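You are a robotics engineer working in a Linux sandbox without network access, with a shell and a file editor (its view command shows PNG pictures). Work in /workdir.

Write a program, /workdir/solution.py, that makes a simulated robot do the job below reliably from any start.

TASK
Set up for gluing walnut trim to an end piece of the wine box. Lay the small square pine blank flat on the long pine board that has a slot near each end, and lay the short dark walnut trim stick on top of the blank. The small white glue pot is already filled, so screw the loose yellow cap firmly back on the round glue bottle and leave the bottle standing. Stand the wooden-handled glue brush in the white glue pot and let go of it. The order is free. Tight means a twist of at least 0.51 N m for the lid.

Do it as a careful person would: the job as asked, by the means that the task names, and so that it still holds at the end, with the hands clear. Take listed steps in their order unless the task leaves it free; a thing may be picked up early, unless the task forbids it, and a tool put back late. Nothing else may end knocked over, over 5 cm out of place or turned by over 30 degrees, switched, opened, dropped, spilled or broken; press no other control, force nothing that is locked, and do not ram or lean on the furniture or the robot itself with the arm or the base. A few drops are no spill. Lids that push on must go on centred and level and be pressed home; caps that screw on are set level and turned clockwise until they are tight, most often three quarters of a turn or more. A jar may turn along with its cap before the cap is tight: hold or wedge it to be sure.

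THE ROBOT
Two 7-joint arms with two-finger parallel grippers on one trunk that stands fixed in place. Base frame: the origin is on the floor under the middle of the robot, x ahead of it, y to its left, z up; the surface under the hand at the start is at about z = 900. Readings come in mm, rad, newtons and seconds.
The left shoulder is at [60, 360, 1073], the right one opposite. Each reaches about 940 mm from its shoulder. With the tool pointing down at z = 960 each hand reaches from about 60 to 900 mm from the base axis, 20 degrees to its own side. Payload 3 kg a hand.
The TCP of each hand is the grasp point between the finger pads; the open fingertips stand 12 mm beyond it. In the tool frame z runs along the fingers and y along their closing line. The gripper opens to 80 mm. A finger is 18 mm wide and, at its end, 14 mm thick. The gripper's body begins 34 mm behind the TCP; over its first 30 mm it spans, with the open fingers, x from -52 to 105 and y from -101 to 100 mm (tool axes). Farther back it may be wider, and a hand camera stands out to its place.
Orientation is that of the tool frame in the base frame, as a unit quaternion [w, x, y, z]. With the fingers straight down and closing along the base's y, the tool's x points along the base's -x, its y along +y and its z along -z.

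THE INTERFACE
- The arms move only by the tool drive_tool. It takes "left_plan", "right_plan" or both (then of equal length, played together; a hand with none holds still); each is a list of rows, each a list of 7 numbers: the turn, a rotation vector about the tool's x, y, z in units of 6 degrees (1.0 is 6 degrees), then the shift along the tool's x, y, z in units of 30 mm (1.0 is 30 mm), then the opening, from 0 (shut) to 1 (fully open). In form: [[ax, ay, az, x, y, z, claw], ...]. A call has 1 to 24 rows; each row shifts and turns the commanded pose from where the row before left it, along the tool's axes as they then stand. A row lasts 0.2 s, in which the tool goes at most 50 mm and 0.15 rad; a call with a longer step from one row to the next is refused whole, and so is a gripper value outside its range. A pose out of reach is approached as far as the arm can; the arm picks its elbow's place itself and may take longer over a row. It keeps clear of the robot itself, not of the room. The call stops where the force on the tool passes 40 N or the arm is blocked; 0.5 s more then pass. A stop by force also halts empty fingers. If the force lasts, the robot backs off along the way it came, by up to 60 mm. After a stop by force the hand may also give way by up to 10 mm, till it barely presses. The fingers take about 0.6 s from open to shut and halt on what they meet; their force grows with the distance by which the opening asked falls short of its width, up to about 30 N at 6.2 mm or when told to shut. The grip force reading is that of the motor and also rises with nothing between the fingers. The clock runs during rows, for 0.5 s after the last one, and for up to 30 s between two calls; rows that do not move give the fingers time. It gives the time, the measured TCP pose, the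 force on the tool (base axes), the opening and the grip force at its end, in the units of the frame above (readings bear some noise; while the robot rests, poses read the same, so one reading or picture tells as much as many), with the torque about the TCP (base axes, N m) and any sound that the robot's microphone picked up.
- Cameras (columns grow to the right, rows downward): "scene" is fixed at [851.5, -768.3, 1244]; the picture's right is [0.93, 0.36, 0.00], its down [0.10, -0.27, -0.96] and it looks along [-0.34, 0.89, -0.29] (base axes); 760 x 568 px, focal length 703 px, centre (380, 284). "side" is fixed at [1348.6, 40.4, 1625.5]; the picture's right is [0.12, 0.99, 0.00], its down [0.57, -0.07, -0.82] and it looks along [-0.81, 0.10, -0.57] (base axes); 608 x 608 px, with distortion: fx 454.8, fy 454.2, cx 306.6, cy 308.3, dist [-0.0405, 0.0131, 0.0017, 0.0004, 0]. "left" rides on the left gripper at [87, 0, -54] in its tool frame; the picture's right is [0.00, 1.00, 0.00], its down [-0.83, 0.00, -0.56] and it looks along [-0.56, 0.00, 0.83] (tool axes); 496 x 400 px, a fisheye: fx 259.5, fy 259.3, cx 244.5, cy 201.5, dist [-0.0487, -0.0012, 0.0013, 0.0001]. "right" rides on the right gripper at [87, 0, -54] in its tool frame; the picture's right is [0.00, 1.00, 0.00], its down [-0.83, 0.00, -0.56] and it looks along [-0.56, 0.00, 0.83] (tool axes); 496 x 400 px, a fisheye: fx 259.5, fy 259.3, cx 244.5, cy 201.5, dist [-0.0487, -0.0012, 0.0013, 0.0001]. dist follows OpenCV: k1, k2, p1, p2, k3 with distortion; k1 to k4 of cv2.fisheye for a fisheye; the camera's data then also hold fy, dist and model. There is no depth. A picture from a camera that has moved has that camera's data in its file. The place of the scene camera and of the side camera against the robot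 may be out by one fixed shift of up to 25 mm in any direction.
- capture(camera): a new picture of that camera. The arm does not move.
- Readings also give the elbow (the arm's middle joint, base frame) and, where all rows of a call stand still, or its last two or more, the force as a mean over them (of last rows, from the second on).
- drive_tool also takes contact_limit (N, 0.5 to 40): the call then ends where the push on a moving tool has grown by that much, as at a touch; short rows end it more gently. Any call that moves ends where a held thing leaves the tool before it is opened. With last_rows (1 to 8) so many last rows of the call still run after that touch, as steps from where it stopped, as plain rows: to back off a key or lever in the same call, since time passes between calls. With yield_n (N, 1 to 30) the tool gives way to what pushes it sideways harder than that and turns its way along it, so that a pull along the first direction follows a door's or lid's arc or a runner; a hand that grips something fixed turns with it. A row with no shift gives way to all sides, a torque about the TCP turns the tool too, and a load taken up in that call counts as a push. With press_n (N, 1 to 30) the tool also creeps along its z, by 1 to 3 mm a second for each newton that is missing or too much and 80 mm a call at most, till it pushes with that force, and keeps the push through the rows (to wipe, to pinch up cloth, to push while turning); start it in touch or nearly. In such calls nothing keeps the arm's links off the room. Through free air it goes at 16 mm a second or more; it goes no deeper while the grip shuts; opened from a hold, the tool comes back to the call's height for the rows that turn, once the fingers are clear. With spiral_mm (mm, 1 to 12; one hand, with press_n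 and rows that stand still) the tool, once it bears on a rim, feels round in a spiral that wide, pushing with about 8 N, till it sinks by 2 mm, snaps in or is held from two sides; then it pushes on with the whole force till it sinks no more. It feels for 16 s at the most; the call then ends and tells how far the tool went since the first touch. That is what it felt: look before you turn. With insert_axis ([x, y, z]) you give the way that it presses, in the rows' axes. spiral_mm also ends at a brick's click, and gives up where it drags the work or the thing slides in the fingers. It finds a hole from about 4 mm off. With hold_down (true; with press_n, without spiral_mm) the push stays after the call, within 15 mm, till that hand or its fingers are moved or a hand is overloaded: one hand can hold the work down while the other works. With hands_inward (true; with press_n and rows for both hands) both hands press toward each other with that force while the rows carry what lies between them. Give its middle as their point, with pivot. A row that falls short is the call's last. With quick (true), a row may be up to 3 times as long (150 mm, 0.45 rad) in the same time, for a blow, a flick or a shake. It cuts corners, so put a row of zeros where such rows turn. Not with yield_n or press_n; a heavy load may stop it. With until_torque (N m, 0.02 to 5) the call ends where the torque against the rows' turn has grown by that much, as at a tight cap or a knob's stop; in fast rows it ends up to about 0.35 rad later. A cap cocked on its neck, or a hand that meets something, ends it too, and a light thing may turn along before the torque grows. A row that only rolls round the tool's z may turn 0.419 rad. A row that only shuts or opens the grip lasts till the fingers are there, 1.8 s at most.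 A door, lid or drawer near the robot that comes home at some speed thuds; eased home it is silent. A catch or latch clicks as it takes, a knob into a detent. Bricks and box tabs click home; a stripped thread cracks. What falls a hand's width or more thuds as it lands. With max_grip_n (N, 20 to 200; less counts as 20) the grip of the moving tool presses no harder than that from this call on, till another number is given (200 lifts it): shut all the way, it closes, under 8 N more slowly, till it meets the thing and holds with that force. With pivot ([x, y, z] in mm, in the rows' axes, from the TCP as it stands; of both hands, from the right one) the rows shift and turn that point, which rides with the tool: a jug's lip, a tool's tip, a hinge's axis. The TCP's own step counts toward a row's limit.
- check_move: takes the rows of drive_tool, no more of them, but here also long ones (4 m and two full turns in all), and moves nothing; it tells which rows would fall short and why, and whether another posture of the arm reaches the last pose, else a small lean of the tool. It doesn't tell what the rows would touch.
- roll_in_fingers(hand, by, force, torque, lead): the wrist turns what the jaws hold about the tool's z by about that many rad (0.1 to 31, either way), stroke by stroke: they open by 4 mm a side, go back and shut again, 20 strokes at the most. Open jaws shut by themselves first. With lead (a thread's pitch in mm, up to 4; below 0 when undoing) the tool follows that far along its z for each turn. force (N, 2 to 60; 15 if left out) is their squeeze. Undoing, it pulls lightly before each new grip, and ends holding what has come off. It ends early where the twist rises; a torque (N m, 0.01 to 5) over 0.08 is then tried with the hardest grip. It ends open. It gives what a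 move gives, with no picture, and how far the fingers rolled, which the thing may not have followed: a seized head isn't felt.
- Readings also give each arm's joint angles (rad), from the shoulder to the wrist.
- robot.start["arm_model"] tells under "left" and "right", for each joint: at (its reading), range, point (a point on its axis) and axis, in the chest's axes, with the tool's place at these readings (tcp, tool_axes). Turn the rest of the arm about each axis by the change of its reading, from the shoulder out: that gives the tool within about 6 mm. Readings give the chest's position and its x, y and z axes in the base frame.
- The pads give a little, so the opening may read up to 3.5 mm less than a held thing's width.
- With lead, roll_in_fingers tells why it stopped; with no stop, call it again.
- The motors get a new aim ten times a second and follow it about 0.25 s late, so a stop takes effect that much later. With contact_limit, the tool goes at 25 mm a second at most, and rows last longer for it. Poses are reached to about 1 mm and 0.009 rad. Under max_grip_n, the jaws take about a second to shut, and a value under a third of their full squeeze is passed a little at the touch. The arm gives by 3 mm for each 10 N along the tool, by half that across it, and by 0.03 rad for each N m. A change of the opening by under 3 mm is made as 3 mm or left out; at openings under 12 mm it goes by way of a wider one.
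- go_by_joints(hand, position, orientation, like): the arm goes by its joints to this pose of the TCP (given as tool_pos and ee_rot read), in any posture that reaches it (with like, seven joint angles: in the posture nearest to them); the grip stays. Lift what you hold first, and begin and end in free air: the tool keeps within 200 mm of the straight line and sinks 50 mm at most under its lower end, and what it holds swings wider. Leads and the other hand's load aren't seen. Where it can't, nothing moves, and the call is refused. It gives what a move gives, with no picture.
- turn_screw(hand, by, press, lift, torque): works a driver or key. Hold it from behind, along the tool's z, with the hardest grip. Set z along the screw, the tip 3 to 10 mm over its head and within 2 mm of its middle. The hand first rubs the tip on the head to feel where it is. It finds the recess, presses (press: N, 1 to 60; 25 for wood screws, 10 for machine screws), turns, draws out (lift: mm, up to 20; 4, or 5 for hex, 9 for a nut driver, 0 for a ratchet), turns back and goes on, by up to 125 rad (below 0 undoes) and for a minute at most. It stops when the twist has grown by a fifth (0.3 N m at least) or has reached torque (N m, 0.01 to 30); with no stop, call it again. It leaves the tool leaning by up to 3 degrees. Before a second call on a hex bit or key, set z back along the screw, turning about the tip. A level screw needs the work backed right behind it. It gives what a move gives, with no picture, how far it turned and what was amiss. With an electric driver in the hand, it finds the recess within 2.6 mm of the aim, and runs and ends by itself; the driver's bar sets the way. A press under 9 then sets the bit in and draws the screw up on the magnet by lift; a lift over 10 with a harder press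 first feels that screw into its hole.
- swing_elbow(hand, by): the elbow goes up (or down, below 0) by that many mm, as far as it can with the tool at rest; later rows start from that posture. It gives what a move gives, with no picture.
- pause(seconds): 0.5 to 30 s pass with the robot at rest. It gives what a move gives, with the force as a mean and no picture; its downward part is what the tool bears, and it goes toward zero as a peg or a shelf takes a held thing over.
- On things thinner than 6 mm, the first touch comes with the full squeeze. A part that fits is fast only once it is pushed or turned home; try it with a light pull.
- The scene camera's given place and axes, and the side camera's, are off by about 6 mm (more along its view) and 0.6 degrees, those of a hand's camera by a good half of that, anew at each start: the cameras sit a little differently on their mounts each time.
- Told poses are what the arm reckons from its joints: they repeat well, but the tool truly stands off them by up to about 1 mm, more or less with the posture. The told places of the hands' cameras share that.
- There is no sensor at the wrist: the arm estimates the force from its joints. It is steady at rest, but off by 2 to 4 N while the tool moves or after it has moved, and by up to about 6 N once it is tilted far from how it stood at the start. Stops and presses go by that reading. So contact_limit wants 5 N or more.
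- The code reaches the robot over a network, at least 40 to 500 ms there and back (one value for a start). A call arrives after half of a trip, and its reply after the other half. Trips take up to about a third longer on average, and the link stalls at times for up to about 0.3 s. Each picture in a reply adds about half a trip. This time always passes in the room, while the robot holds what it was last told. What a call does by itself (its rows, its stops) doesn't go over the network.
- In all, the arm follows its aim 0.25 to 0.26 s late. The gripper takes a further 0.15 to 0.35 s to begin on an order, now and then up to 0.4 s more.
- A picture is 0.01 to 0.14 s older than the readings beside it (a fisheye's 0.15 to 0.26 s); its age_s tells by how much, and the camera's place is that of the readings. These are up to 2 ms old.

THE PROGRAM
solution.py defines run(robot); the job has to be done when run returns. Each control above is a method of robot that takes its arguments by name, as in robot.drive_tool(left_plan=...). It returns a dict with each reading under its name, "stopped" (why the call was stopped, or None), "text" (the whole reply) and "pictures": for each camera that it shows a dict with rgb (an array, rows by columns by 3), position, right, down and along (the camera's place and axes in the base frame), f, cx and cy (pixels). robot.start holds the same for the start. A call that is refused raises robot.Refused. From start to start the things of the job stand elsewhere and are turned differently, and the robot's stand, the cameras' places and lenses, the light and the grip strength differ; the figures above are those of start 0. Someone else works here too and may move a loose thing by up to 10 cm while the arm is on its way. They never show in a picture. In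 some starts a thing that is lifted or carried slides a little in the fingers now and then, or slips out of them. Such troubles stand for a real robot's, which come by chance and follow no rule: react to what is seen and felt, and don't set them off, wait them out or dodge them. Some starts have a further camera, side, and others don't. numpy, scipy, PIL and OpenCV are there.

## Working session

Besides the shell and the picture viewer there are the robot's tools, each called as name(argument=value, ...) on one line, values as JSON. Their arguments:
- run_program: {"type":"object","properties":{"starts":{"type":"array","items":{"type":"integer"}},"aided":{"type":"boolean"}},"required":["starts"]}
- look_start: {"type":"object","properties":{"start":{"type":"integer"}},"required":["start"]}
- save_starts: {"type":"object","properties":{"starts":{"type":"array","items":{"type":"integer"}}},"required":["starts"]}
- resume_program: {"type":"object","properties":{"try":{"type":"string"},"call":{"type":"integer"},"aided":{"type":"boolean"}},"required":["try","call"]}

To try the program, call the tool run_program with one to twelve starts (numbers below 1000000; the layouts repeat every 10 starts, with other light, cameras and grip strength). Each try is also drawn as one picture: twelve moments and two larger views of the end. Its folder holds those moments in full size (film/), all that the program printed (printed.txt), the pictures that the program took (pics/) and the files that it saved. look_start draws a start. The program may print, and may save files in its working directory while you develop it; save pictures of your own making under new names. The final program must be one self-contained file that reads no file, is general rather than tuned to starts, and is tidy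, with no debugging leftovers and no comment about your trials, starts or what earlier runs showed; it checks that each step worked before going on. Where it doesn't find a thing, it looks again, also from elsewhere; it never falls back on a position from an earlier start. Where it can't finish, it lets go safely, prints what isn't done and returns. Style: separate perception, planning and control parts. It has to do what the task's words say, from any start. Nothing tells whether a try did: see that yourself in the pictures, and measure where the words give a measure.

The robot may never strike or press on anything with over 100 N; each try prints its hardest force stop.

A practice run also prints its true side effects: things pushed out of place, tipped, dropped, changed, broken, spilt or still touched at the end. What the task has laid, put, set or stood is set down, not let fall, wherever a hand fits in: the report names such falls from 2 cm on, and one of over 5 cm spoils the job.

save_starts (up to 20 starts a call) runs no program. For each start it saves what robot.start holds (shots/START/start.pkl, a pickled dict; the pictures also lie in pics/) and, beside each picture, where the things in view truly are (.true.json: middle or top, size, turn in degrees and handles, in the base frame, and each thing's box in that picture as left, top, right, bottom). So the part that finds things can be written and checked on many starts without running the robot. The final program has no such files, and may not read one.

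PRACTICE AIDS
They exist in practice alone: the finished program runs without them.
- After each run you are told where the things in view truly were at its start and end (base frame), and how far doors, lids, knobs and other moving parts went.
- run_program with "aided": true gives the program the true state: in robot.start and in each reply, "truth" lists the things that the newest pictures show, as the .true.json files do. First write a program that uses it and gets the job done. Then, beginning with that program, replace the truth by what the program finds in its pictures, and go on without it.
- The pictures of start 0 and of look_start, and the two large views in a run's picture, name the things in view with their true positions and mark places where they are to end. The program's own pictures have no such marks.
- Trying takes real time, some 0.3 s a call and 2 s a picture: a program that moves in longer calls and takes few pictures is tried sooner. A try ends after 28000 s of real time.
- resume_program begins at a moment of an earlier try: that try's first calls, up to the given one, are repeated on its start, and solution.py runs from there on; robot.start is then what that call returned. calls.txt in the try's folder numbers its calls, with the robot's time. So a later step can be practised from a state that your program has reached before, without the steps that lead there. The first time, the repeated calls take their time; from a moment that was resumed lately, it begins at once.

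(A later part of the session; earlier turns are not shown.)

```bash
cd /workdir/runs; echo --42; grep -v twist 024_start42/log.txt | cut -c1-165 | grep -v "== inspect" | head -90
```

```text
--42
 247.9   begin NONE
 247.9   begin NONE
 247.9 survey 28 views, real 502 call 138 [333.6 333.6 900. ] [array([ 0.3, -0.4, -7.9]), array([-1.2,  0.1,  3.4])]
 247.9    board [503.2 621.2 900. ] 155 s1.00 err [ 2.2 -0.8] 0
 247.9    bottle [126.5 584.4 900. ] 0 s0.86 err [2.5 0.4] 0
 247.9    pot [364.2 894.7 900. ] 0 s0.90 err [ 2.2 -0.3] 0
 247.9    cap [229.4 691.3 900. ] 0 s1.00 err [ 2.4 -0.7] 0
 247.9    brush [ 87.1 817.  900. ] 113 s1.00 err [1.1 0. ] -0
 247.9    trim [438.9 333.4 900. ] 121 s1.00 err [ 1.9 -0.6] -0
 247.9    blank [315.4 427.9 900. ] 45 s1.00 err [ 1.4 -1.1] -0
 247.9 == cap_bottle [] call 138 pic 28 real 502
 247.9 == transfer ['bottle'] call 138 pic 28 real 512
 283.8   begin left c3.1 moving  (90, 0, 60, 0)  50 0
 287.3   at hover p=[ 126.9  629.3 1135.9] w=80.1 F=[0.3, 0.1, 0.1]
 288.6   watch pic 29 bottle [124.6 584.7 900. ] 0 s1.00 err [0.6 0.7] 0
 293.0   at above p=[ 124.2  584.9 1091.3] w=59.9 F=[0.2, 0.6, 1.5]
 298.4   at grip p=[ 124.7  585.4 1060.7] w=59.9 F=[-0.4, 0.2, 0.2]
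 299.8   grip bottle 33.0 37.3
 301.1    stopped: stopped in row 3 (left hand): the held thing left the tool; the commanded pose is now the measured one
 301.1 !! TROUBLE in go the left hand was stopped: stopped in row 3 (left hand): the held thing left the tool; the commanded pose is now the measured one pic 30 call
 301.1 == let_go [] call 154 pic 31 real 546
 305.9    truth bottle [124.0, 584.0, 984.0] -135.0 0
 310.4 == check [] call 161 pic 31 real 549
 327.8    bottle [125.5 584.1 900. ] 0 s1.00 err [1.5 0.1] 0
 350.0    cap [229.3 691.7 900. ] 0 s1.00 err [ 2.3 -0.3] 0
 350.0 == cap_bottle [] call 187 pic 37 real 571
 350.0 == transfer ['bottle'] call 187 pic 37 real 575
 362.0   begin left c3.1 moving  (90, 0, 60, 0)  50 0
 365.4   at hover p=[ 126.   628.5 1135.9] w=79.8 F=[-0.2, -0.6, 0.7]
 366.7   watch pic 38 bottle [124.1 584.8 900. ] 0 s1.00 err [0.1 0.8] 0
 370.9   at above p=[ 123.6  585.6 1090.3] w=59.6 F=[-0.7, 1.2, 1.1]
 375.1   at grip p=[ 124.2  585.3 1060.7] w=59.6 F=[0.1, 0.2, 2.8]
 377.0   grip bottle 32.8 36.9
 381.7    INHAND bottle moved [-0.7  0.3  6.4] tilt off 0.3 [339.0, 402.0, 1026.0] -135.0 0
 385.2   at over p=[ 555.5  220.6 1109.9] w=32.8 F=[0.3, 0.2, -2.0]
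 393.9    INHAND bottle moved [-0.4  0.7 -3.5] tilt off 0.4 [555.0, 220.0, 984.0] -135.0 0
 393.9 !! TROUBLE in go the left hand fell short by 3 mm and 1 degrees pic 40 call 211
 393.9 == let_go [] call 211 pic 41 real 608
 408.4    INHAND bottle moved [ 1.7 -1.5 -0.6] tilt off 0.3 [126.0, 583.0, 984.0] -135.0 0
 411.7    truth bottle [126.0, 583.0, 984.0] -135.0 0
 416.9 == check [] call 222 pic 41 real 625
 434.3    bottle [127.8 582.5 900. ] 0 s1.00 err [ 1.8 -0.5] 0
 455.4    cap [229.3 691.6 900. ] 0 s1.00 err [ 2.3 -0.4] 0
 455.4 == cap_bottle [] call 247 pic 47 real 645
 455.4 == transfer ['bottle'] call 247 pic 47 real 648
 467.0   begin left c3.1 moving  (90, 0, 60, 0)  50 0
 470.2   at hover p=[ 127.9  627.1 1135.9] w=79.8 F=[-0.1, -0.4, 0.7]
 471.5   watch pic 48 bottle [126.4 583.3 900. ] 0 s1.00 err [0.4 0.3] 0
 475.7   at above p=[ 126.7  582.6 1091.4] w=59.9 F=[-0.5, 1.5, 1.0]
 480.1   at grip p=[ 125.7  583.4 1060.6] w=59.9 F=[-0.3, -1.0, 2.0]
 482.1   grip bottle 32.8 36.6
 490.9   at over p=[ 555.5  220.  1111. ] w=32.8 F=[-0.3, -0.6, -1.6]
 496.3   at set p=[ 554.8  220.9 1061.9] w=32.8 F=[-0.5, 0.1, 0.7]
 498.4    INHAND bottle moved [-2.5  0.1 -1.5] tilt off 0.5 [555.0, 221.0, 984.0] -135.0 0
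 499.7    truth bottle [555.0, 221.0, 984.0] -135.0 0
 501.3   at away p=[ 555.5  219.8 1111.7] w=59.9 F=[-0.8, 0.5, 0.4]
 523.0   begin right c1.6 holding 75 78
 526.3   at hover p=[ 538.8  159.1 1090.2] w=80.1 F=[1.8, 1.8, -1.5]
 527.5   watch pic 52 bottle [556.8 219.7 900. ] 0 s0.95 err [ 1.8 -1.3] 0
 530.8   at front p=[545.  173.2 978.3] w=80.1 F=[3.4, 0.7, -3.0]
 534.3   at grip p=[556.7 216.1 978.1] w=80.1 F=[0.7, 0.6, -2.3]
 536.3   grip bottle 57.4 37.4
 536.3 == seat_cap ['left'] call 288 pic 53 real 707
 542.0   begin left c0.8 capping (330, 0, 60, 0) 330
 545.8   at hover p=[268.3 669.1 991.7] w=79.8 F=[-0.6, 0.0, 1.5]
 547.0   watch pic 54 cap [229.  692.2 900. ] 0 s1.00 err [2.  0.2] 0
 550.6   at above p=[229.4 691.9 947. ] w=59.9 F=[0.4, -0.9, 1.5]
 554.4   at grip p=[229.  692.1 916.4] w=59.9 F=[-0.3, 0.0, 2.3]
 556.2   grip cap 38.9 36.9
 566.3   at near p=[ 601.   196.  1122.4] w=38.9 F=[-0.6, 0.3, 0.8]
 567.5   watch pic 56 bottle [559.4 219.3 900. ] 0 s0.98 err [ 2.4 -0.7] 0
 569.5   at over p=[ 559.4  219.8 1095.5] w=38.9 F=[1.4, -0.6, 0.5]
 575.9   press {} p=[ 559.5  219.3 1072.2] w=38.9 F=[0.7, -1.2, 1.4]
 575.9 == screw [] call 312 pic 57 real 742
 577.2    truth cap [557.0, 220.0, 1065.0] -45.0 0
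 612.9    stopped: stopped in row 16 (left hand): the torque grew by the amount asked; the commanded pose is now the measured one
 674.1    stopped: stopped in row 3 (left hand): the torque grew by the amount asked; the commanded pose is now the measured one
 707.4 == let_go [] call 401 pic 57 real 855
 753.3    bottle [558.6 219.8 900. ] 0 s1.00 err [ 0.6 -1.2] 0
 753.3 == return_bottle [] call 430 pic 60 real 878
 753.3 == transfer ['bottle'] call 430 pic 60 real 878
 757.9   begin left c2.7 moving  (90, 18, 60, 0)  50 0
 760.9   at hover p=[ 558.6  286.4 1123.2] w=79.8 F=[-0.3, 0.0, 1.6]
 762.1   watch pic 61 bottle [558.2 220.3 900. ] 0 s1.00 err [ 0.2 -0.7] 0
 765.7   at above p=[ 558.7  229.2 1094.5] w=59.9 F=[-0.1, 1.6, 0.5]
 769.8   at grip p=[ 557.7  220.7 1065.8] w=59.9 F=[0.9, 0.4, 1.8]
 771.1   grip bottle 38.9 37.2
 772.6    stopped: stopped in row 3 (left hand): the held thing left the tool; the commanded pose is now the measured one
 772.6 !! TROUBLE in go the left hand was stopped: stopped in row 3 (left hand): the held thing left the tool; the commanded pose is now the measured one pic 62 call
 772.6 == let_go [] call 443 pic 63 real 892
```

```bash
cd /workdir; ls; wc -l dev/*.py
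```

```text
crop.py
dev
dev_bak_a
lst.py
mm.py
mont.py
pics
runs
shots
solution.py
start0
     6 dev/build.py
    17 dev/cam.py
    20 dev/data.py
    76 dev/dbg.py
    19 dev/e1.py
    23 dev/e2.py
    19 dev/e3.py
    49 dev/e4.py
    29 dev/e5.py
    29 dev/e6.py
     4 dev/ed.py
    24 dev/fj.py
    12 dev/k1.py
    31 dev/kin0.py
    11 dev/lib.py
   113 dev/p0_base.py
   188 dev/p1_view.py
   113 dev/p2_bench.py
   219 dev/p3_things.py
   141 dev/p4_body.py
   260 dev/p5_plan.py
   298 dev/p6_ways.py
   120 dev/p7_rig.py
   283 dev/p8_worker.py
   341 dev/p9_job.py
    23 dev/s1.py
    38 dev/s2.py
    21 dev/st.py
     1 dev/v.py
    40 dev/why.py
    57 dev/xl.py
  2625 total
```

```bash
cd /workdir/dev; cat p0_base.py p1_view.py
```

```text
"""Sets up for gluing: blank on the board, trim on the blank, cap on the bottle, brush in the pot.

The file has four parts: perception (pictures to places), planning (places to motions),
control (motions to robot calls) and the job (the steps, their checks and retries).
Lengths are in mm, angles in degrees unless they are joint angles.
"""
import heapq
import itertools
from contextlib import contextmanager
from dataclasses import dataclass, field, replace
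from functools import partial
from typing import Callable

import cv2
import numpy as np
from scipy import ndimage, optimize
from scipy.spatial.transform import Rotation

HANDS = ("left", "right")
UP = np.array([0.0, 0.0, 1.0])
BENCH = 900.0


class Trouble(Exception):
    """A step went otherwise than planned."""


def other(hand):
    return HANDS[1 - HANDS.index(hand)]


def unit(vector):
    return np.asarray(vector, float) / np.linalg.norm(vector)


def heading(degrees):
    return np.array([np.cos(np.radians(degrees)), np.sin(np.radians(degrees)), 0.0])


def bearing(vector):
    return float(np.degrees(np.arctan2(vector[1], vector[0])))


def wrap(degrees, period=360.0):
    return (degrees + period / 2) % period - period / 2


def turn(axis, degrees):
    return Rotation.from_rotvec(unit(axis) * np.radians(degrees)).as_matrix()


def at_height(point, z):
    return np.array([point[0], point[1], z], float)


@dataclass(frozen=True)
class Pose:
    """A place and an orientation, whose axes are the columns of R."""
    p: np.ndarray
    R: np.ndarray

    @staticmethod
    def facing(point, z, x):
        z = unit(z)
        x = unit(x - z * (x @ z))
        return Pose(np.asarray(point, float), np.column_stack([x, np.cross(z, x), z]))

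    @staticmethod
    def down(point, yaw, lean=0.0):
        """Fingers down, the camera looking towards `yaw`; `lean` swings the fingers to the camera's side."""
        return Pose(np.asarray(point, float), Pose.facing(point, -UP, -heading(yaw)).R @ turn([0, 1, 0], lean))

    def __matmul__(self, inner):
        return Pose(self.p + self.R @ inner.p, self.R @ inner.R)

    def inverse(self):
        return Pose(-self.R.T @ self.p, self.R.T)

    def carry(self, points):
        return np.asarray(points, float) @ self.R.T + self.p

    def local(self, points):
        return (np.asarray(points, float) - self.p) @ self.R

    def shifted(self, by):
        return Pose(self.p + by, self.R)

    def raised(self, by):
        return self.shifted(UP * by)

    def backed(self, by):
        return self.shifted(-self.R[:, 2] * by)

    def swung(self, axis, degrees, about=None):
        about = self.p if about is None else about
        rotation = turn(axis, degrees)
        return Pose(about + rotation @ (self.p - about), rotation @ self.R)

    def gap(self, to):
        """The distance and the angle to another pose."""
        cosine = (np.trace(self.R.T @ to.R) - 1) / 2
        return float(np.linalg.norm(to.p - self.p)), float(np.degrees(np.arccos(np.clip(cosine, -1, 1))))

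    def line_to(self, to, step, angle_step):
        """Evenly spaced poses from just after this one up to the other."""
        distance, angle = self.gap(to)
        count = max(1, int(np.ceil(max(distance / step, angle / angle_step))))
        shares = np.arange(1, count + 1) / count
        whole = Rotation.from_matrix(self.R.T @ to.R).as_rotvec()
        turns = Rotation.from_rotvec(shares[:, None] * whole).as_matrix()
        return [Pose(self.p + share * (to.p - self.p), self.R @ part) for share, part in zip(shares, turns)]


# ---------------------------------------------------------------- perception: cameras

CAMERA = Pose.facing([87.0, 0.0, -54.0], [-0.559, 0.0, 0.829], np.array([0.0, 1.0, 0.0]))


def corners(low, high):
    return np.array(list(itertools.product(*zip(low, high))), float)


@dataclass(frozen=True)
class Grid:
    """Level square cells; an array on the grid is indexed [x, y]."""
    origin: np.ndarray
    cell: float
    shape: tuple

    @staticmethod
    def between(low, high, cell):
        low = np.floor(np.asarray(low[:2]) / cell) * cell
        return Grid(low, cell, tuple(np.ceil((np.asarray(high[:2]) - low) / cell).astype(int) + 1))

    @staticmethod
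    def around(point, radius, cell):
        return Grid.between(np.asarray(point[:2]) - radius, np.asarray(point[:2]) + radius, cell)

    def points(self, z):
        xy = np.moveaxis(np.indices(self.shape, np.float32), 0, -1) * self.cell + self.origin.astype(np.float32)
        return np.dstack([xy, np.full(self.shape, z, np.float32)])

    def point(self, index, z=BENCH):
        return at_height(self.origin + np.asarray(index) * self.cell, z)

    def index(self, points):
        return (np.asarray(points)[..., :2] - self.origin) / self.cell

    def read(self, array, points, outside=0.0):
        index = np.moveaxis(self.index(points), -1, 0)
        return ndimage.map_coordinates(array, index, order=0, cval=outside)


LIGHT, PINE, WALNUT, YELLOW, ORANGE, GREY = range(6)


def ramp(values, start, end):
    return np.clip((values - start) / (end - start), 0, 1)


def colour_cues(rgb, clear):
    """Brightness and the likeness to five colours, all judged against the bench's wood in the same picture."""
    red, green, blue = np.moveaxis(np.log(cv2.GaussianBlur(rgb, None, 0.6) + 6), -1, 0)
    light, warmth, redness = (red + green) / 2, red - blue, red - green
    wood = clear & (warmth > 0.14) & (warmth < 0.5) & (light > 4.8)
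    wood = wood if wood.sum() > 500 else clear
    light, warmth, redness = (plane - np.median(plane[wood]) for plane in (light, warmth, redness))
    return np.array([light,
                     light + 2 * warmth - redness,
                     ramp(-light, 0.15, 0.6) * (0.35 + 0.65 * ramp(redness, -0.01, 0.06)),
                     ramp(warmth - 2.5 * redness, 0.1, 0.45),
                     ramp(warmth, 0.08, 0.33) * ramp(redness, 0.02, 0.08) * ramp(light, -0.7, -0.4),
                     ramp(-warmth, 0.0, 0.4) * ramp(light, -0.8, -0.5)])


class View:
    """One picture of a hand's fisheye camera. `mounts` holds each camera's offset from its told place."""

    def __init__(self, hand, picture, opening, mounts):
        self.hand, self.mounts = hand, mounts
        axes = np.column_stack([picture["right"], picture["down"], picture["along"]])
        self.told = Pose(np.array(picture["position"], float), Rotation.from_matrix(axes).as_matrix())
        self.focal = np.array([picture["f"], picture["fy"]], np.float32)
        self.middle = np.array([picture["cx"], picture["cy"]], np.float32)
        self.lens = np.array(picture["dist"], float)
        self.rgb = np.asarray(picture["rgb"], np.float32)
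        self.clear = self.unhidden(opening)
        self.cues = colour_cues(self.rgb, self.clear > 0)

    @property
    def pose(self):
        return self.told @ self.mounts[self.hand]

    def image_of(self, local):
        radius = np.hypot(local[..., 0], local[..., 1]) + 1e-6
        angle = np.arctan2(radius, local[..., 2])
        bent = angle * np.polyval([*self.lens[::-1], 1.0], np.minimum(angle, 1.5) ** 2)
        return (local[..., :2] * (bent / radius)[..., None] * self.focal + self.middle).astype(np.float32)

    def project(self, points):
        return self.image_of(self.pose.local(points))

    def unhidden(self, opening):
        """The pixels inside the lens's circle that the gripper does not cover."""
        mask = np.zeros(self.rgb.shape[:2], np.uint8)
        cv2.circle(mask, tuple(int(v) for v in self.middle), int(1.02 * self.focal[0]), 1, -1)
        half = opening / 2
        for side in (np.array([1, 1, 1]), np.array([1, -1, 1])):
            tip = corners([-9, half, -10], [9, half + 16, 12]) * side
            root = corners([-10, half + 8, -36], [12, half + 31, -20]) * side
            for part in (tip, np.vstack([tip[::2], root])):
                cv2.fillConvexPoly(mask, cv2.convexHull(self.image_of(CAMERA.local(part)).astype(np.int32)), 0)
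        body = self.image_of(CAMERA.local([[15, y, -34] for y in range(-120, 121, 10)]))
        cv2.fillPoly(mask, [np.vstack([body, [[2000, 2000], [-2000, 2000]]]).astype(np.int32)], 0)
        return cv2.erode(mask, cv2.getStructuringElement(cv2.MORPH_ELLIPSE, (21, 21)))

    def hide(self, points):
        """Leaves out the pixels covered by a body with these outer points."""
        hull = cv2.convexHull(self.project(points).astype(np.int32))
        cv2.fillConvexPoly(self.clear, hull, 0)
        cv2.polylines(self.clear, [hull], True, 0, 12)

    def sample(self, points, cue=None):
        """The colours, or one cue, at these points in space, and whether they are seen."""
        pixels = self.project(points)
        flat = pixels.reshape(-1, pixels.shape[-2], 2)
        values = cv2.remap(self.rgb if cue is None else self.cues[cue], flat, None, cv2.INTER_LINEAR)
        seen = cv2.remap(self.clear, flat, None, cv2.INTER_NEAREST) > 0
        return values.reshape(pixels.shape[:-1] + values.shape[2:]), seen.reshape(pixels.shape[:-1])


def grain(view, grid, fine=2.0, coarse=9.0):
    """The view laid on the bench's plane with only its local pattern left, and where it is seen."""
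    rgb, seen = view.sample(grid.points(BENCH))
    weight = seen.astype(np.float32)
    light = np.log(rgb.mean(2) + 8) * weight

    def blurred(image, width):
        sigma = width / grid.cell
        return cv2.GaussianBlur(image, None, sigma) / (cv2.GaussianBlur(weight, None, sigma) + 1e-4)

    pattern = (blurred(light, fine) - blurred(light, coarse)) * weight
    return pattern / np.sqrt(blurred(pattern ** 2, coarse) + 0.006 ** 2), seen


def shared_marks(first, second, patterns):
    """Pairs of places on the bench's plane at which two views show the same mark."""
    (grid_a, image_a, seen_a), (grid_b, image_b, seen_b) = patterns[first], patterns[second]
    half, slack, pairs = 14, 12, []
    for i, j in itertools.product(*(range(half, n - half, 20) for n in grid_a.shape)):
        k, l = np.round(grid_b.index(grid_a.point((i, j)))).astype(int)
        patch = np.s_[i - half:i + half + 1, j - half:j + half + 1]
        field_ = np.s_[k - half - slack:k + half + slack + 1, l - half - slack:l + half + slack + 1]
        if min(k, l) < half + slack or k + half + slack >= grid_b.shape[0] or l + half + slack >= grid_b.shape[1]:
            continue
        if not (seen_a[patch].all() and seen_b[field_].all()):
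            continue
        score = cv2.matchTemplate(image_b[field_], image_a[patch], cv2.TM_CCOEFF_NORMED)
        m, n = np.unravel_index(score.argmax(), score.shape)
        if score[m, n] < 0.65 or not (0 < m < 2 * slack and 0 < n < 2 * slack):
            continue
        slopes = np.gradient(score[m - 1:m + 2, n - 1:n + 2])
        bend = -np.array([[*(np.diff(score[m - 1:m + 2, n], 2)), np.gradient(slopes[0], axis=1)[1, 1]],
                          [np.gradient(slopes[0], axis=1)[1, 1], *(np.diff(score[m, n - 1:n + 2], 2))]])
        if np.linalg.eigvalsh(bend)[0] > 0.03:
            peak = np.array([m, n]) - slack + np.linalg.solve(bend, [slopes[0][1, 1], slopes[1][1, 1]])
            pairs.append((grid_a.point((i, j)), grid_b.point(np.array([k, l]) + peak)))
    return pairs


def calibrate(views, mounts):
    """Sets each camera's offset on its mount so that all views agree on the bench's grain."""
    patterns = []
    for view in views:
        grid = Grid.around(view.pose.p, 380, 2.0)
        patterns.append((grid, *grain(view, grid)))
    sights = []
    for pair in itertools.combinations(range(len(views)), 2):
        if np.linalg.norm(views[pair[0]].pose.p - views[pair[1]].pose.p) < 520:
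            marks = shared_marks(*pair, patterns)
            if marks:
                sights.append([(views[n], views[n].pose.local(places)) for n, places in zip(pair, zip(*marks))])

    def offsets(numbers):
        return {hand: Pose(part[:3], Rotation.from_rotvec(part[3:] / 500).as_matrix())
                for hand, part in zip(HANDS, numbers.reshape(2, 6))}

    def misfit(numbers):
        trial = offsets(numbers)

        def landing(view, rays):
            pose = view.told @ trial[view.hand]
            rays = rays @ pose.R.T
            return pose.p[:2] + rays[:, :2] * (BENCH - pose.p[2]) / rays[:, 2:]

        return np.concatenate([(landing(*a) - landing(*b)).ravel() for a, b in sights] + [numbers / 5])

    numbers = np.zeros(12)
    for scale in (4.0, 1.5, 0.6):
        numbers = optimize.least_squares(misfit, numbers, loss="cauchy", f_scale=scale).x
    mounts.update(offsets(numbers))
```

```bash
cd /workdir/dev; cat p2_bench.py p3_things.py
```

```text
# ---------------------------------------------------------------- perception: the bench and its clutter

SURVEY_HEIGHT = 1340.0
TALLEST = 1225.0


def plane_warp(grid, eye, z, to_grid, to_eye):
    """The map between the cells in which two eyes, looking at the bench's plane, see a point at height z."""
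    near = (eye[2] - z) / (eye[2] - BENCH)
    far = (to_eye[2] - BENCH) / (to_eye[2] - z)
    start = to_eye[:2] + (eye[:2] + (grid.origin - eye[:2]) * near - to_eye[:2]) * far
    scale, (row, column) = near * far * grid.cell / to_grid.cell, to_grid.index(start)
    return np.array([[scale, 0, column], [0, scale, row]])


def warped(image, warp, grid, border=0.0, flags=cv2.INTER_LINEAR):
    return cv2.warpAffine(image, warp, grid.shape[::-1], flags=flags | cv2.WARP_INVERSE_MAP, borderValue=border)


def surface_heights(views):
    """Plane-sweep stereo: for each view, the greatest height at which each ray may meet a surface (NaN if unsure),
    and whether that height is the only one that fits."""
    eyes = [view.pose.p for view in views]
    grids = [Grid.around(eye, 440, 3.0) for eye in eyes]
    patterns = [grain(view, grid, 2.2, 10.0)[0] for view, grid in zip(views, grids)]
    levels = SURVEY_HEIGHT - 1 / (1 / (SURVEY_HEIGHT - BENCH) + 2.6e-5 * np.arange(-3, 80))
    results = []
    for eye, grid, pattern in zip(eyes, grids, patterns):
        gaps = np.linalg.norm(np.array(eyes) - eye, axis=1)
        partners = [n for n in np.argsort(gaps) if 60 < gaps[n] < 430][:7]
        scores = np.zeros((len(levels), *grid.shape), np.float32)
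        for level, z in enumerate(levels):
            top = [np.zeros(grid.shape, np.float32) for _ in range(3)]
            for n in partners:
                partner = warped(patterns[n], plane_warp(grid, eye, z, grids[n], eyes[n]), grid)
                score = np.minimum(cv2.blur(pattern * partner, (11, 11)), 1.0)
                for rank in range(3):
                    top[rank], score = np.maximum(top[rank], score), np.minimum(top[rank], score)
            scores[level] = sum(top) / 3 + 0.08 * (abs(z - BENCH) < 1)
        best, likeliest = scores.max(0), levels[scores.argmax(0)]
        highest = levels[::-1][(scores[::-1] > 0.75 * best).argmax(0)]
        sure = highest < likeliest + 10
        height = np.where(sure, likeliest, highest).astype(np.float32)
        height[(best < 0.42) | (height < BENCH - 7)] = np.nan
        results.append((eye, grid, height, np.where(sure, height, np.nan).astype(np.float32)))
    return results


@dataclass(frozen=True)
class Bench:
    """`front` lies on the front edge with x inward; `bare` and `heights` tell what stands in each cell."""
    front: Pose
    grid: Grid
    bare: np.ndarray
    heights: np.ndarray

    def depth(self, points):
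        return (np.asarray(points) - self.front.p) @ self.front.R[:, 0]

    def whole(self, cell):
        top = self.grid.points(BENCH)[self.bare]
        return Grid.between(top.min(0) - 40, top.max(0) + 40, cell)


def front_edge(views, top):
    """The straight side of the bench's top that faces the robot, from points on the top."""
    def support(inward):
        depths = top @ heading(inward)
        nearest = np.percentile(depths, 0.3)
        return (depths < nearest + 25).sum() * (nearest > 0)

    inward = max(range(-120, 121), key=support)
    frame = Pose(at_height(heading(inward) * np.percentile(top @ heading(inward), 0.3), BENCH), turn(UP, inward))
    reach = frame.local(top)
    along = np.arange(*np.percentile(reach[reach[:, 0] < 40, 1], [2, 98]), 8.0)
    across = np.arange(-30.0, 70.0)
    lines = frame.carry(np.dstack([*np.meshgrid(across, along), np.zeros((len(along), len(across)))]))
    found = []
    for view in views:
        rgb, seen = view.sample(lines)
        step = ndimage.gaussian_filter1d(rgb[..., 0] * 2 - rgb[..., 2], 1.5, axis=1, order=1)
        good = seen.all(1) & (np.linalg.norm((lines[:, 0] - view.pose.p)[:, :2], axis=1) < 380)
        found += zip(along[good], across[step.argmax(1)[good]])
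    along, across = np.array(found).T
    line = [0.0, np.median(across)]
    for scale in (5.0, 1.0):
        line = optimize.least_squares(lambda k: np.polyval(k, along) - across, line, loss="cauchy", f_scale=scale).x
    return frame @ Pose(np.array([line[1], 0.0, 0.0]), turn(UP, -np.degrees(np.arctan(line[0]))))


def map_bench(views):
    """Carves away the space that rays pass through on their way to a surface; what is left may be solid."""
    surfaces = surface_heights(views)
    eyes = np.array([eye for eye, *_ in surfaces])
    grid = Grid.between(eyes.min(0) - 400, eyes.max(0) + 400, 5.0)
    levels = np.arange(BENCH + 6, 1140, 6.0)
    passed, met = np.zeros((2, len(levels), *grid.shape), np.uint8)
    for eye, own_grid, *maps in surfaces:
        for level, z in enumerate(levels):
            warp = plane_warp(grid, UP * 1e9, z, own_grid, eye)
            highest, sure = (warped(heights, warp, grid, np.nan, cv2.INTER_NEAREST) for heights in maps)
            passed[level] += highest < z - 2
            met[level] += np.abs(sure - z) < 5
    free = passed >= 2
    heights = np.where(free.any(0), levels[free.argmax(0)] - 6, TALLEST)
    solid = (met >= 2) & (met > passed)
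    heights = np.maximum(heights, (solid * levels[:, None, None]).max(0))
    parts, _ = ndimage.label(ndimage.binary_opening((heights == BENCH) & (passed[0] >= 2), iterations=2))
    if not parts.any():
        raise Trouble("the bench is not in sight")
    bare = parts == np.bincount(parts.ravel())[1:].argmax() + 1
    front = front_edge(views, grid.points(BENCH)[bare])
    return Bench(front, grid, bare & (front.local(grid.points(BENCH))[..., 0] > 0), heights)
# ---------------------------------------------------------------- perception: the things of the job

SIZES = {"blank": (90.0, 100.0, 18.0), "board": (360.0, 100.0, 18.0), "trim": (110.0, 12.0, 10.0),
         "brush": (160.0, 19.0, 11.0), "bottle": (58.0, 58.0, 168.0), "cap": (40.0, 40.0, 20.0),
         "pot": (72.0, 72.0, 40.0), "capped bottle": (58.0, 58.0, 172.0), "upright brush": (24.0, 24.0, 160.0)}
ROUND = ("bottle", "cap", "pot", "capped bottle", "upright brush")
WIDTHS = {"blank": 18.0, "trim": 12.0, "brush": 14.0, "cap": 40.0, "bottle": 36.0, "capped bottle": 40.0}
POT_FLOOR = 4.0


@dataclass(frozen=True)
class Thing:
    """`foot` is the middle of the underside; the brush's yaw points to its bristles.

    `matches` tells how well each of the edges that were in view matched the pictures."""
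    name: str
    foot: np.ndarray
    yaw: float = 0.0
    matches: tuple = ()

    @property
    def sighted(self):
        return len(self.matches) / len(OUTLINES[self.name])

    @property
    def score(self):
        return float(verdict(self.matches)) if self.matches else 0.0

    @property
    def size(self):
        return np.array(SIZES[self.name])

    @property
    def frame(self):
        return Pose(self.foot, turn(UP, self.yaw))

    @property
    def top(self):
        return self.foot + UP * self.size[2]

    def distance(self, points):
        """From points to the thing's surface; below zero inside it."""
        beyond = np.abs(self.frame.local(points) - UP * self.size[2] / 2) - self.size / 2
        if self.name in ROUND:
            radial = np.linalg.norm((points - self.foot)[..., :2], axis=-1) - self.size[0] / 2
            beyond = np.stack([radial, beyond[..., 2]], -1)
        return np.linalg.norm(np.maximum(beyond, 0), axis=-1) + np.minimum(beyond.max(-1), 0)


@dataclass(frozen=True)
class Edge:
    """Points along an edge of a thing, in its frame; inside, `cue` is higher than outside by `contrast` at least.

    Where the side under the edge faces the camera and looks alike, the outline lies `drop` lower."""
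    points: np.ndarray
    normals: np.ndarray
    cue: int
    contrast: float
    drop: float = 0.0


def straight(start, end, z, *looks):
    """The inside is on the left, seen from above."""
    start, end = at_height(start, z), at_height(end, z)
    count = int(np.clip(np.linalg.norm(end - start) / 7, 3, 14))
    shares = (np.arange(count)[:, None] + 0.8) / (count + 0.6)
    return Edge(start + shares * (end - start), np.tile(unit(np.cross(end - start, UP)), (count, 1)), *looks)


def rectangle(first, last, width, z, *looks):
    ends = [(first, -width / 2), (last, -width / 2), (last, width / 2), (first, width / 2)]
    return [straight(a, b, z, *looks) for a, b in zip(ends, ends[1:] + ends[:1])]


def circle(radius, z, *looks):
    thirds = np.array([heading(angle) for angle in range(0, 360, 12)]).reshape(3, -1, 3)
    return [Edge(normals * radius + UP * z, normals, *looks) for normals in thirds]


OUTLINES = {
    "board": rectangle(-180, 180, 100, 18, LIGHT, 0.1)
    + [straight((x, -side), (x, side), 18, LIGHT, 0.12) for x, side in ((161, 30), (-161, -30))],
    "blank": rectangle(-45, 45, 100, 18, PINE, 0.12),
    "trim": rectangle(-55, 55, 12, 10, WALNUT, 0.55, 10)[::2] + rectangle(-55, 55, 12, 10, WALNUT, 0.28, 10)[1::2],
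    "brush": rectangle(-80, 28, 14, 6, ORANGE, 0.5) + rectangle(28, 52, 19, 9, GREY, 0.25)[1::2],
    "bottle": circle(15.3, 168, LIGHT, -0.4),
    "cap": circle(19.6, 20, YELLOW, 0.5, 20),
    "capped bottle": circle(19.6, 172, YELLOW, 0.4, 20),
    "pot": circle(35.5, 40, GREY, 0.17)}
HALF_TURN_ALIKE = ("board", "blank", "trim")
SURE = {"board": 0.7, "bottle": 0.7, "pot": 0.64, "cap": 0.6, "brush": 0.6, "trim": 0.74, "blank": 0.72, "capped bottle": 0.5}


def blend(views, points, cue, whole_rows=False):
    """A cue at points in space as the nearer views see it; NaN where none does."""
    total, weights = np.zeros((2, *points.shape[:-1]), np.float32)
    for view in views:
        total, weights = add_sight(total, weights, view, points, cue, whole_rows)
    return np.where(weights > 0, total / np.maximum(weights, 1e-12), np.nan)


def add_sight(total, weights, view, points, cue, whole_rows):
    values, seen = view.sample(points, cue)
    rays = view.pose.p - points
    weight = seen * (rays[..., 2] * 200 / (rays ** 2).sum(-1)) ** 3
    if whole_rows:
        weight = np.broadcast_to(weight.min(1, keepdims=True), weight.shape)
    return total + weight * values, weights + weight


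def verdict(edge_scores):
    """One score from those of the edges: the weakest counts as much as all the others."""
    return (np.mean(edge_scores, 0) + np.min(edge_scores, 0)) / 2


def candidates(views, name, grid, base):
    """The places on the grid where the thing's outline fits, the best first."""
    edges = OUTLINES[name]
    planes = {}
    for key in {(edge.cue, edge.points[0, 2]) for edge in edges}:
        plane = blend(views, grid.points(base + key[1]), key[0]).astype(np.float32)
        planes[key] = np.pad(plane, 90, constant_values=np.nan)

    def shifted(plane, point):
        i, j = np.round(point[:2] / grid.cell).astype(int) + 90
        return plane[i:i + grid.shape[0], j:j + grid.shape[1]]

    period = 180 if name in HALF_TURN_ALIKE else 360
    best, yaws = np.full((2, *grid.shape), -1.0)
    for yaw in [0] if name in ROUND else np.arange(0, period, 450 / SIZES[name][0]):
        scores, R = [], turn(UP, yaw)
        for edge in edges:
            plane = planes[edge.cue, edge.points[0, 2]]
            steps = [(shifted(plane, point - 3 * normal) - shifted(plane, point + 3 * normal)) / edge.contrast
                     for point, normal in zip(edge.points @ R.T, edge.normals @ R.T)]
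            scores.append(np.nan_to_num(np.clip(steps, -0.5, 1), nan=0.3).mean(0))
        score = verdict(scores)
        yaws[score > best] = yaw
        best = np.maximum(best, score)
    peaks = np.argwhere(best == ndimage.maximum_filter(best, 9))
    peaks = sorted(map(tuple, peaks), key=lambda peak: -best[peak])[:300]
    return [Thing(name, grid.point(peak, base), yaws[peak]) for peak in peaks]


def profiles(views, thing, offsets):
    """For each edge, its cue across each of its points, in units of its contrast; NaN where it is hidden."""
    frame, found = thing.frame, []
    for edge in OUTLINES[thing.name]:
        points, normals = frame.carry(edge.points), edge.normals @ frame.R.T
        total, weights = np.zeros((2, len(points), len(offsets)))
        for view in views:
            facing = ((view.pose.p - points) * normals).sum(1) > 0
            lines = (points - UP * edge.drop * facing[:, None])[:, None] + offsets[:, None] * normals[:, None]
            total, weights = add_sight(total, weights, view, lines, edge.cue, True)
        found.append(np.where(weights > 0, total / np.maximum(weights, 1e-12), np.nan) / edge.contrast)
    return found


def fit(views, thing, reach=5.0):
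    """Moves a thing by up to `reach` until its outline lies on the pictures' edges, and scores the match."""
    edges = OUTLINES[thing.name]
    points, normals = (np.vstack(part) for part in zip(*((edge.points, edge.normals) for edge in edges)))
    arm = np.linalg.norm(points[:, :2], axis=1).max()
    levers = np.column_stack([normals[:, :2], np.cross(points, normals)[:, 2] / arm])
    for span in (reach, reach / 3, 0.6):
        offsets = np.arange(-2 * span - 3, 2 * span + 3.01, 0.25)
        slope = -ndimage.gaussian_filter1d(np.vstack(profiles(views, thing, offsets)), 4, axis=1, order=1) * 16
        merit = np.nan_to_num(slope / (1 + np.abs(slope)))
        steps = np.linspace(-span, span, 13)
        moves = np.array(list(itertools.product(steps, steps, [0] if thing.name in ROUND else steps)))
        across = (moves @ levers.T - offsets[0]) / 0.25
        rows = np.broadcast_to(np.arange(len(points)), across.shape)
        x, y, spin = moves[ndimage.map_coordinates(merit, [rows, across], order=1).sum(1).argmax()]
        thing = replace(thing, foot=thing.frame.carry([x, y, 0]), yaw=thing.yaw + np.degrees(spin / arm))
    steps = [np.clip(profile[:, 0] - profile[:, 1], -0.5, 1) for profile in profiles(views, thing, np.array([-2.2, 2.2]))]
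    seen = [step[np.isfinite(step)] for step in steps]
    return replace(thing, matches=tuple(step.mean() for step in seen if len(step) > 1))


def certain(thing, margin=0.0):
    return thing.sighted > 0.65 and thing.score >= SURE[thing.name] + margin


def supports(things, thing):
    """The flat things under a thing's middle that it could rest on."""
    flat = {"board": (), "blank": ("board",)}.get(thing.name, ("board", "blank"))
    return tuple(name for name in flat
                 if name in things and things[name].distance(at_height(thing.foot, things[name].top[2] - 1)) < 0)


def plausible(thing, others, bench):
    """Whether the thing would rest on something there, without being inside another."""
    level = max([BENCH] + [others[name].top[2] for name in supports(others, thing)])
    beside = [each for each in others.values() if each.top[2] > level + 2 and each.foot[2] < thing.top[2] - 2]
    return (abs(level - thing.foot[2]) < 2 and bench.depth(thing.foot) > 0
            and all(each.distance(at_height(thing.foot, each.foot[2] + 5)) > thing.size[:2].min() / 2 - 8 for each in beside))


def search(views, name, grid, others, bench):
    """The best match for a thing anywhere on the grid, on the bench or on the flat things among the others."""
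    flat = [others[each] for each in ("board", "blank") if each in others and name in WIDTHS]
    found = [Thing(name, np.zeros(3))]
    for base in {BENCH} | {each.top[2] for each in flat}:
        guesses = (guess for guess in candidates(views, name, grid, base) if plausible(guess, others, bench))
        found += [fit(views, guess) for guess in itertools.islice(guesses, 6)]
    return max(found, key=lambda thing: thing.score * (thing.sighted > 0.65))


def handle_shows(view, pot):
    """Whether the brush's handle rises straight out of the pot, as a bar of its colour."""
    sideways = unit(np.cross(UP, view.pose.p - pot.foot))
    across, heights = np.meshgrid(np.arange(-36.0, 37.0), np.arange(70.0, 155.0, 3.0))
    colour, seen = view.sample(pot.foot + across[..., None] * sideways + heights[..., None] * UP, ORANGE)
    rows = seen.all(1)
    if rows.sum() < 12:
        return False
    bar = ndimage.uniform_filter1d(colour[rows], 7, axis=1)
    contrast = np.clip((bar[:, 14:-14] - np.maximum(bar[:, :-28], bar[:, 28:])) / 0.4, 0, 1)
    return contrast.mean(0).max() > 0.5
```

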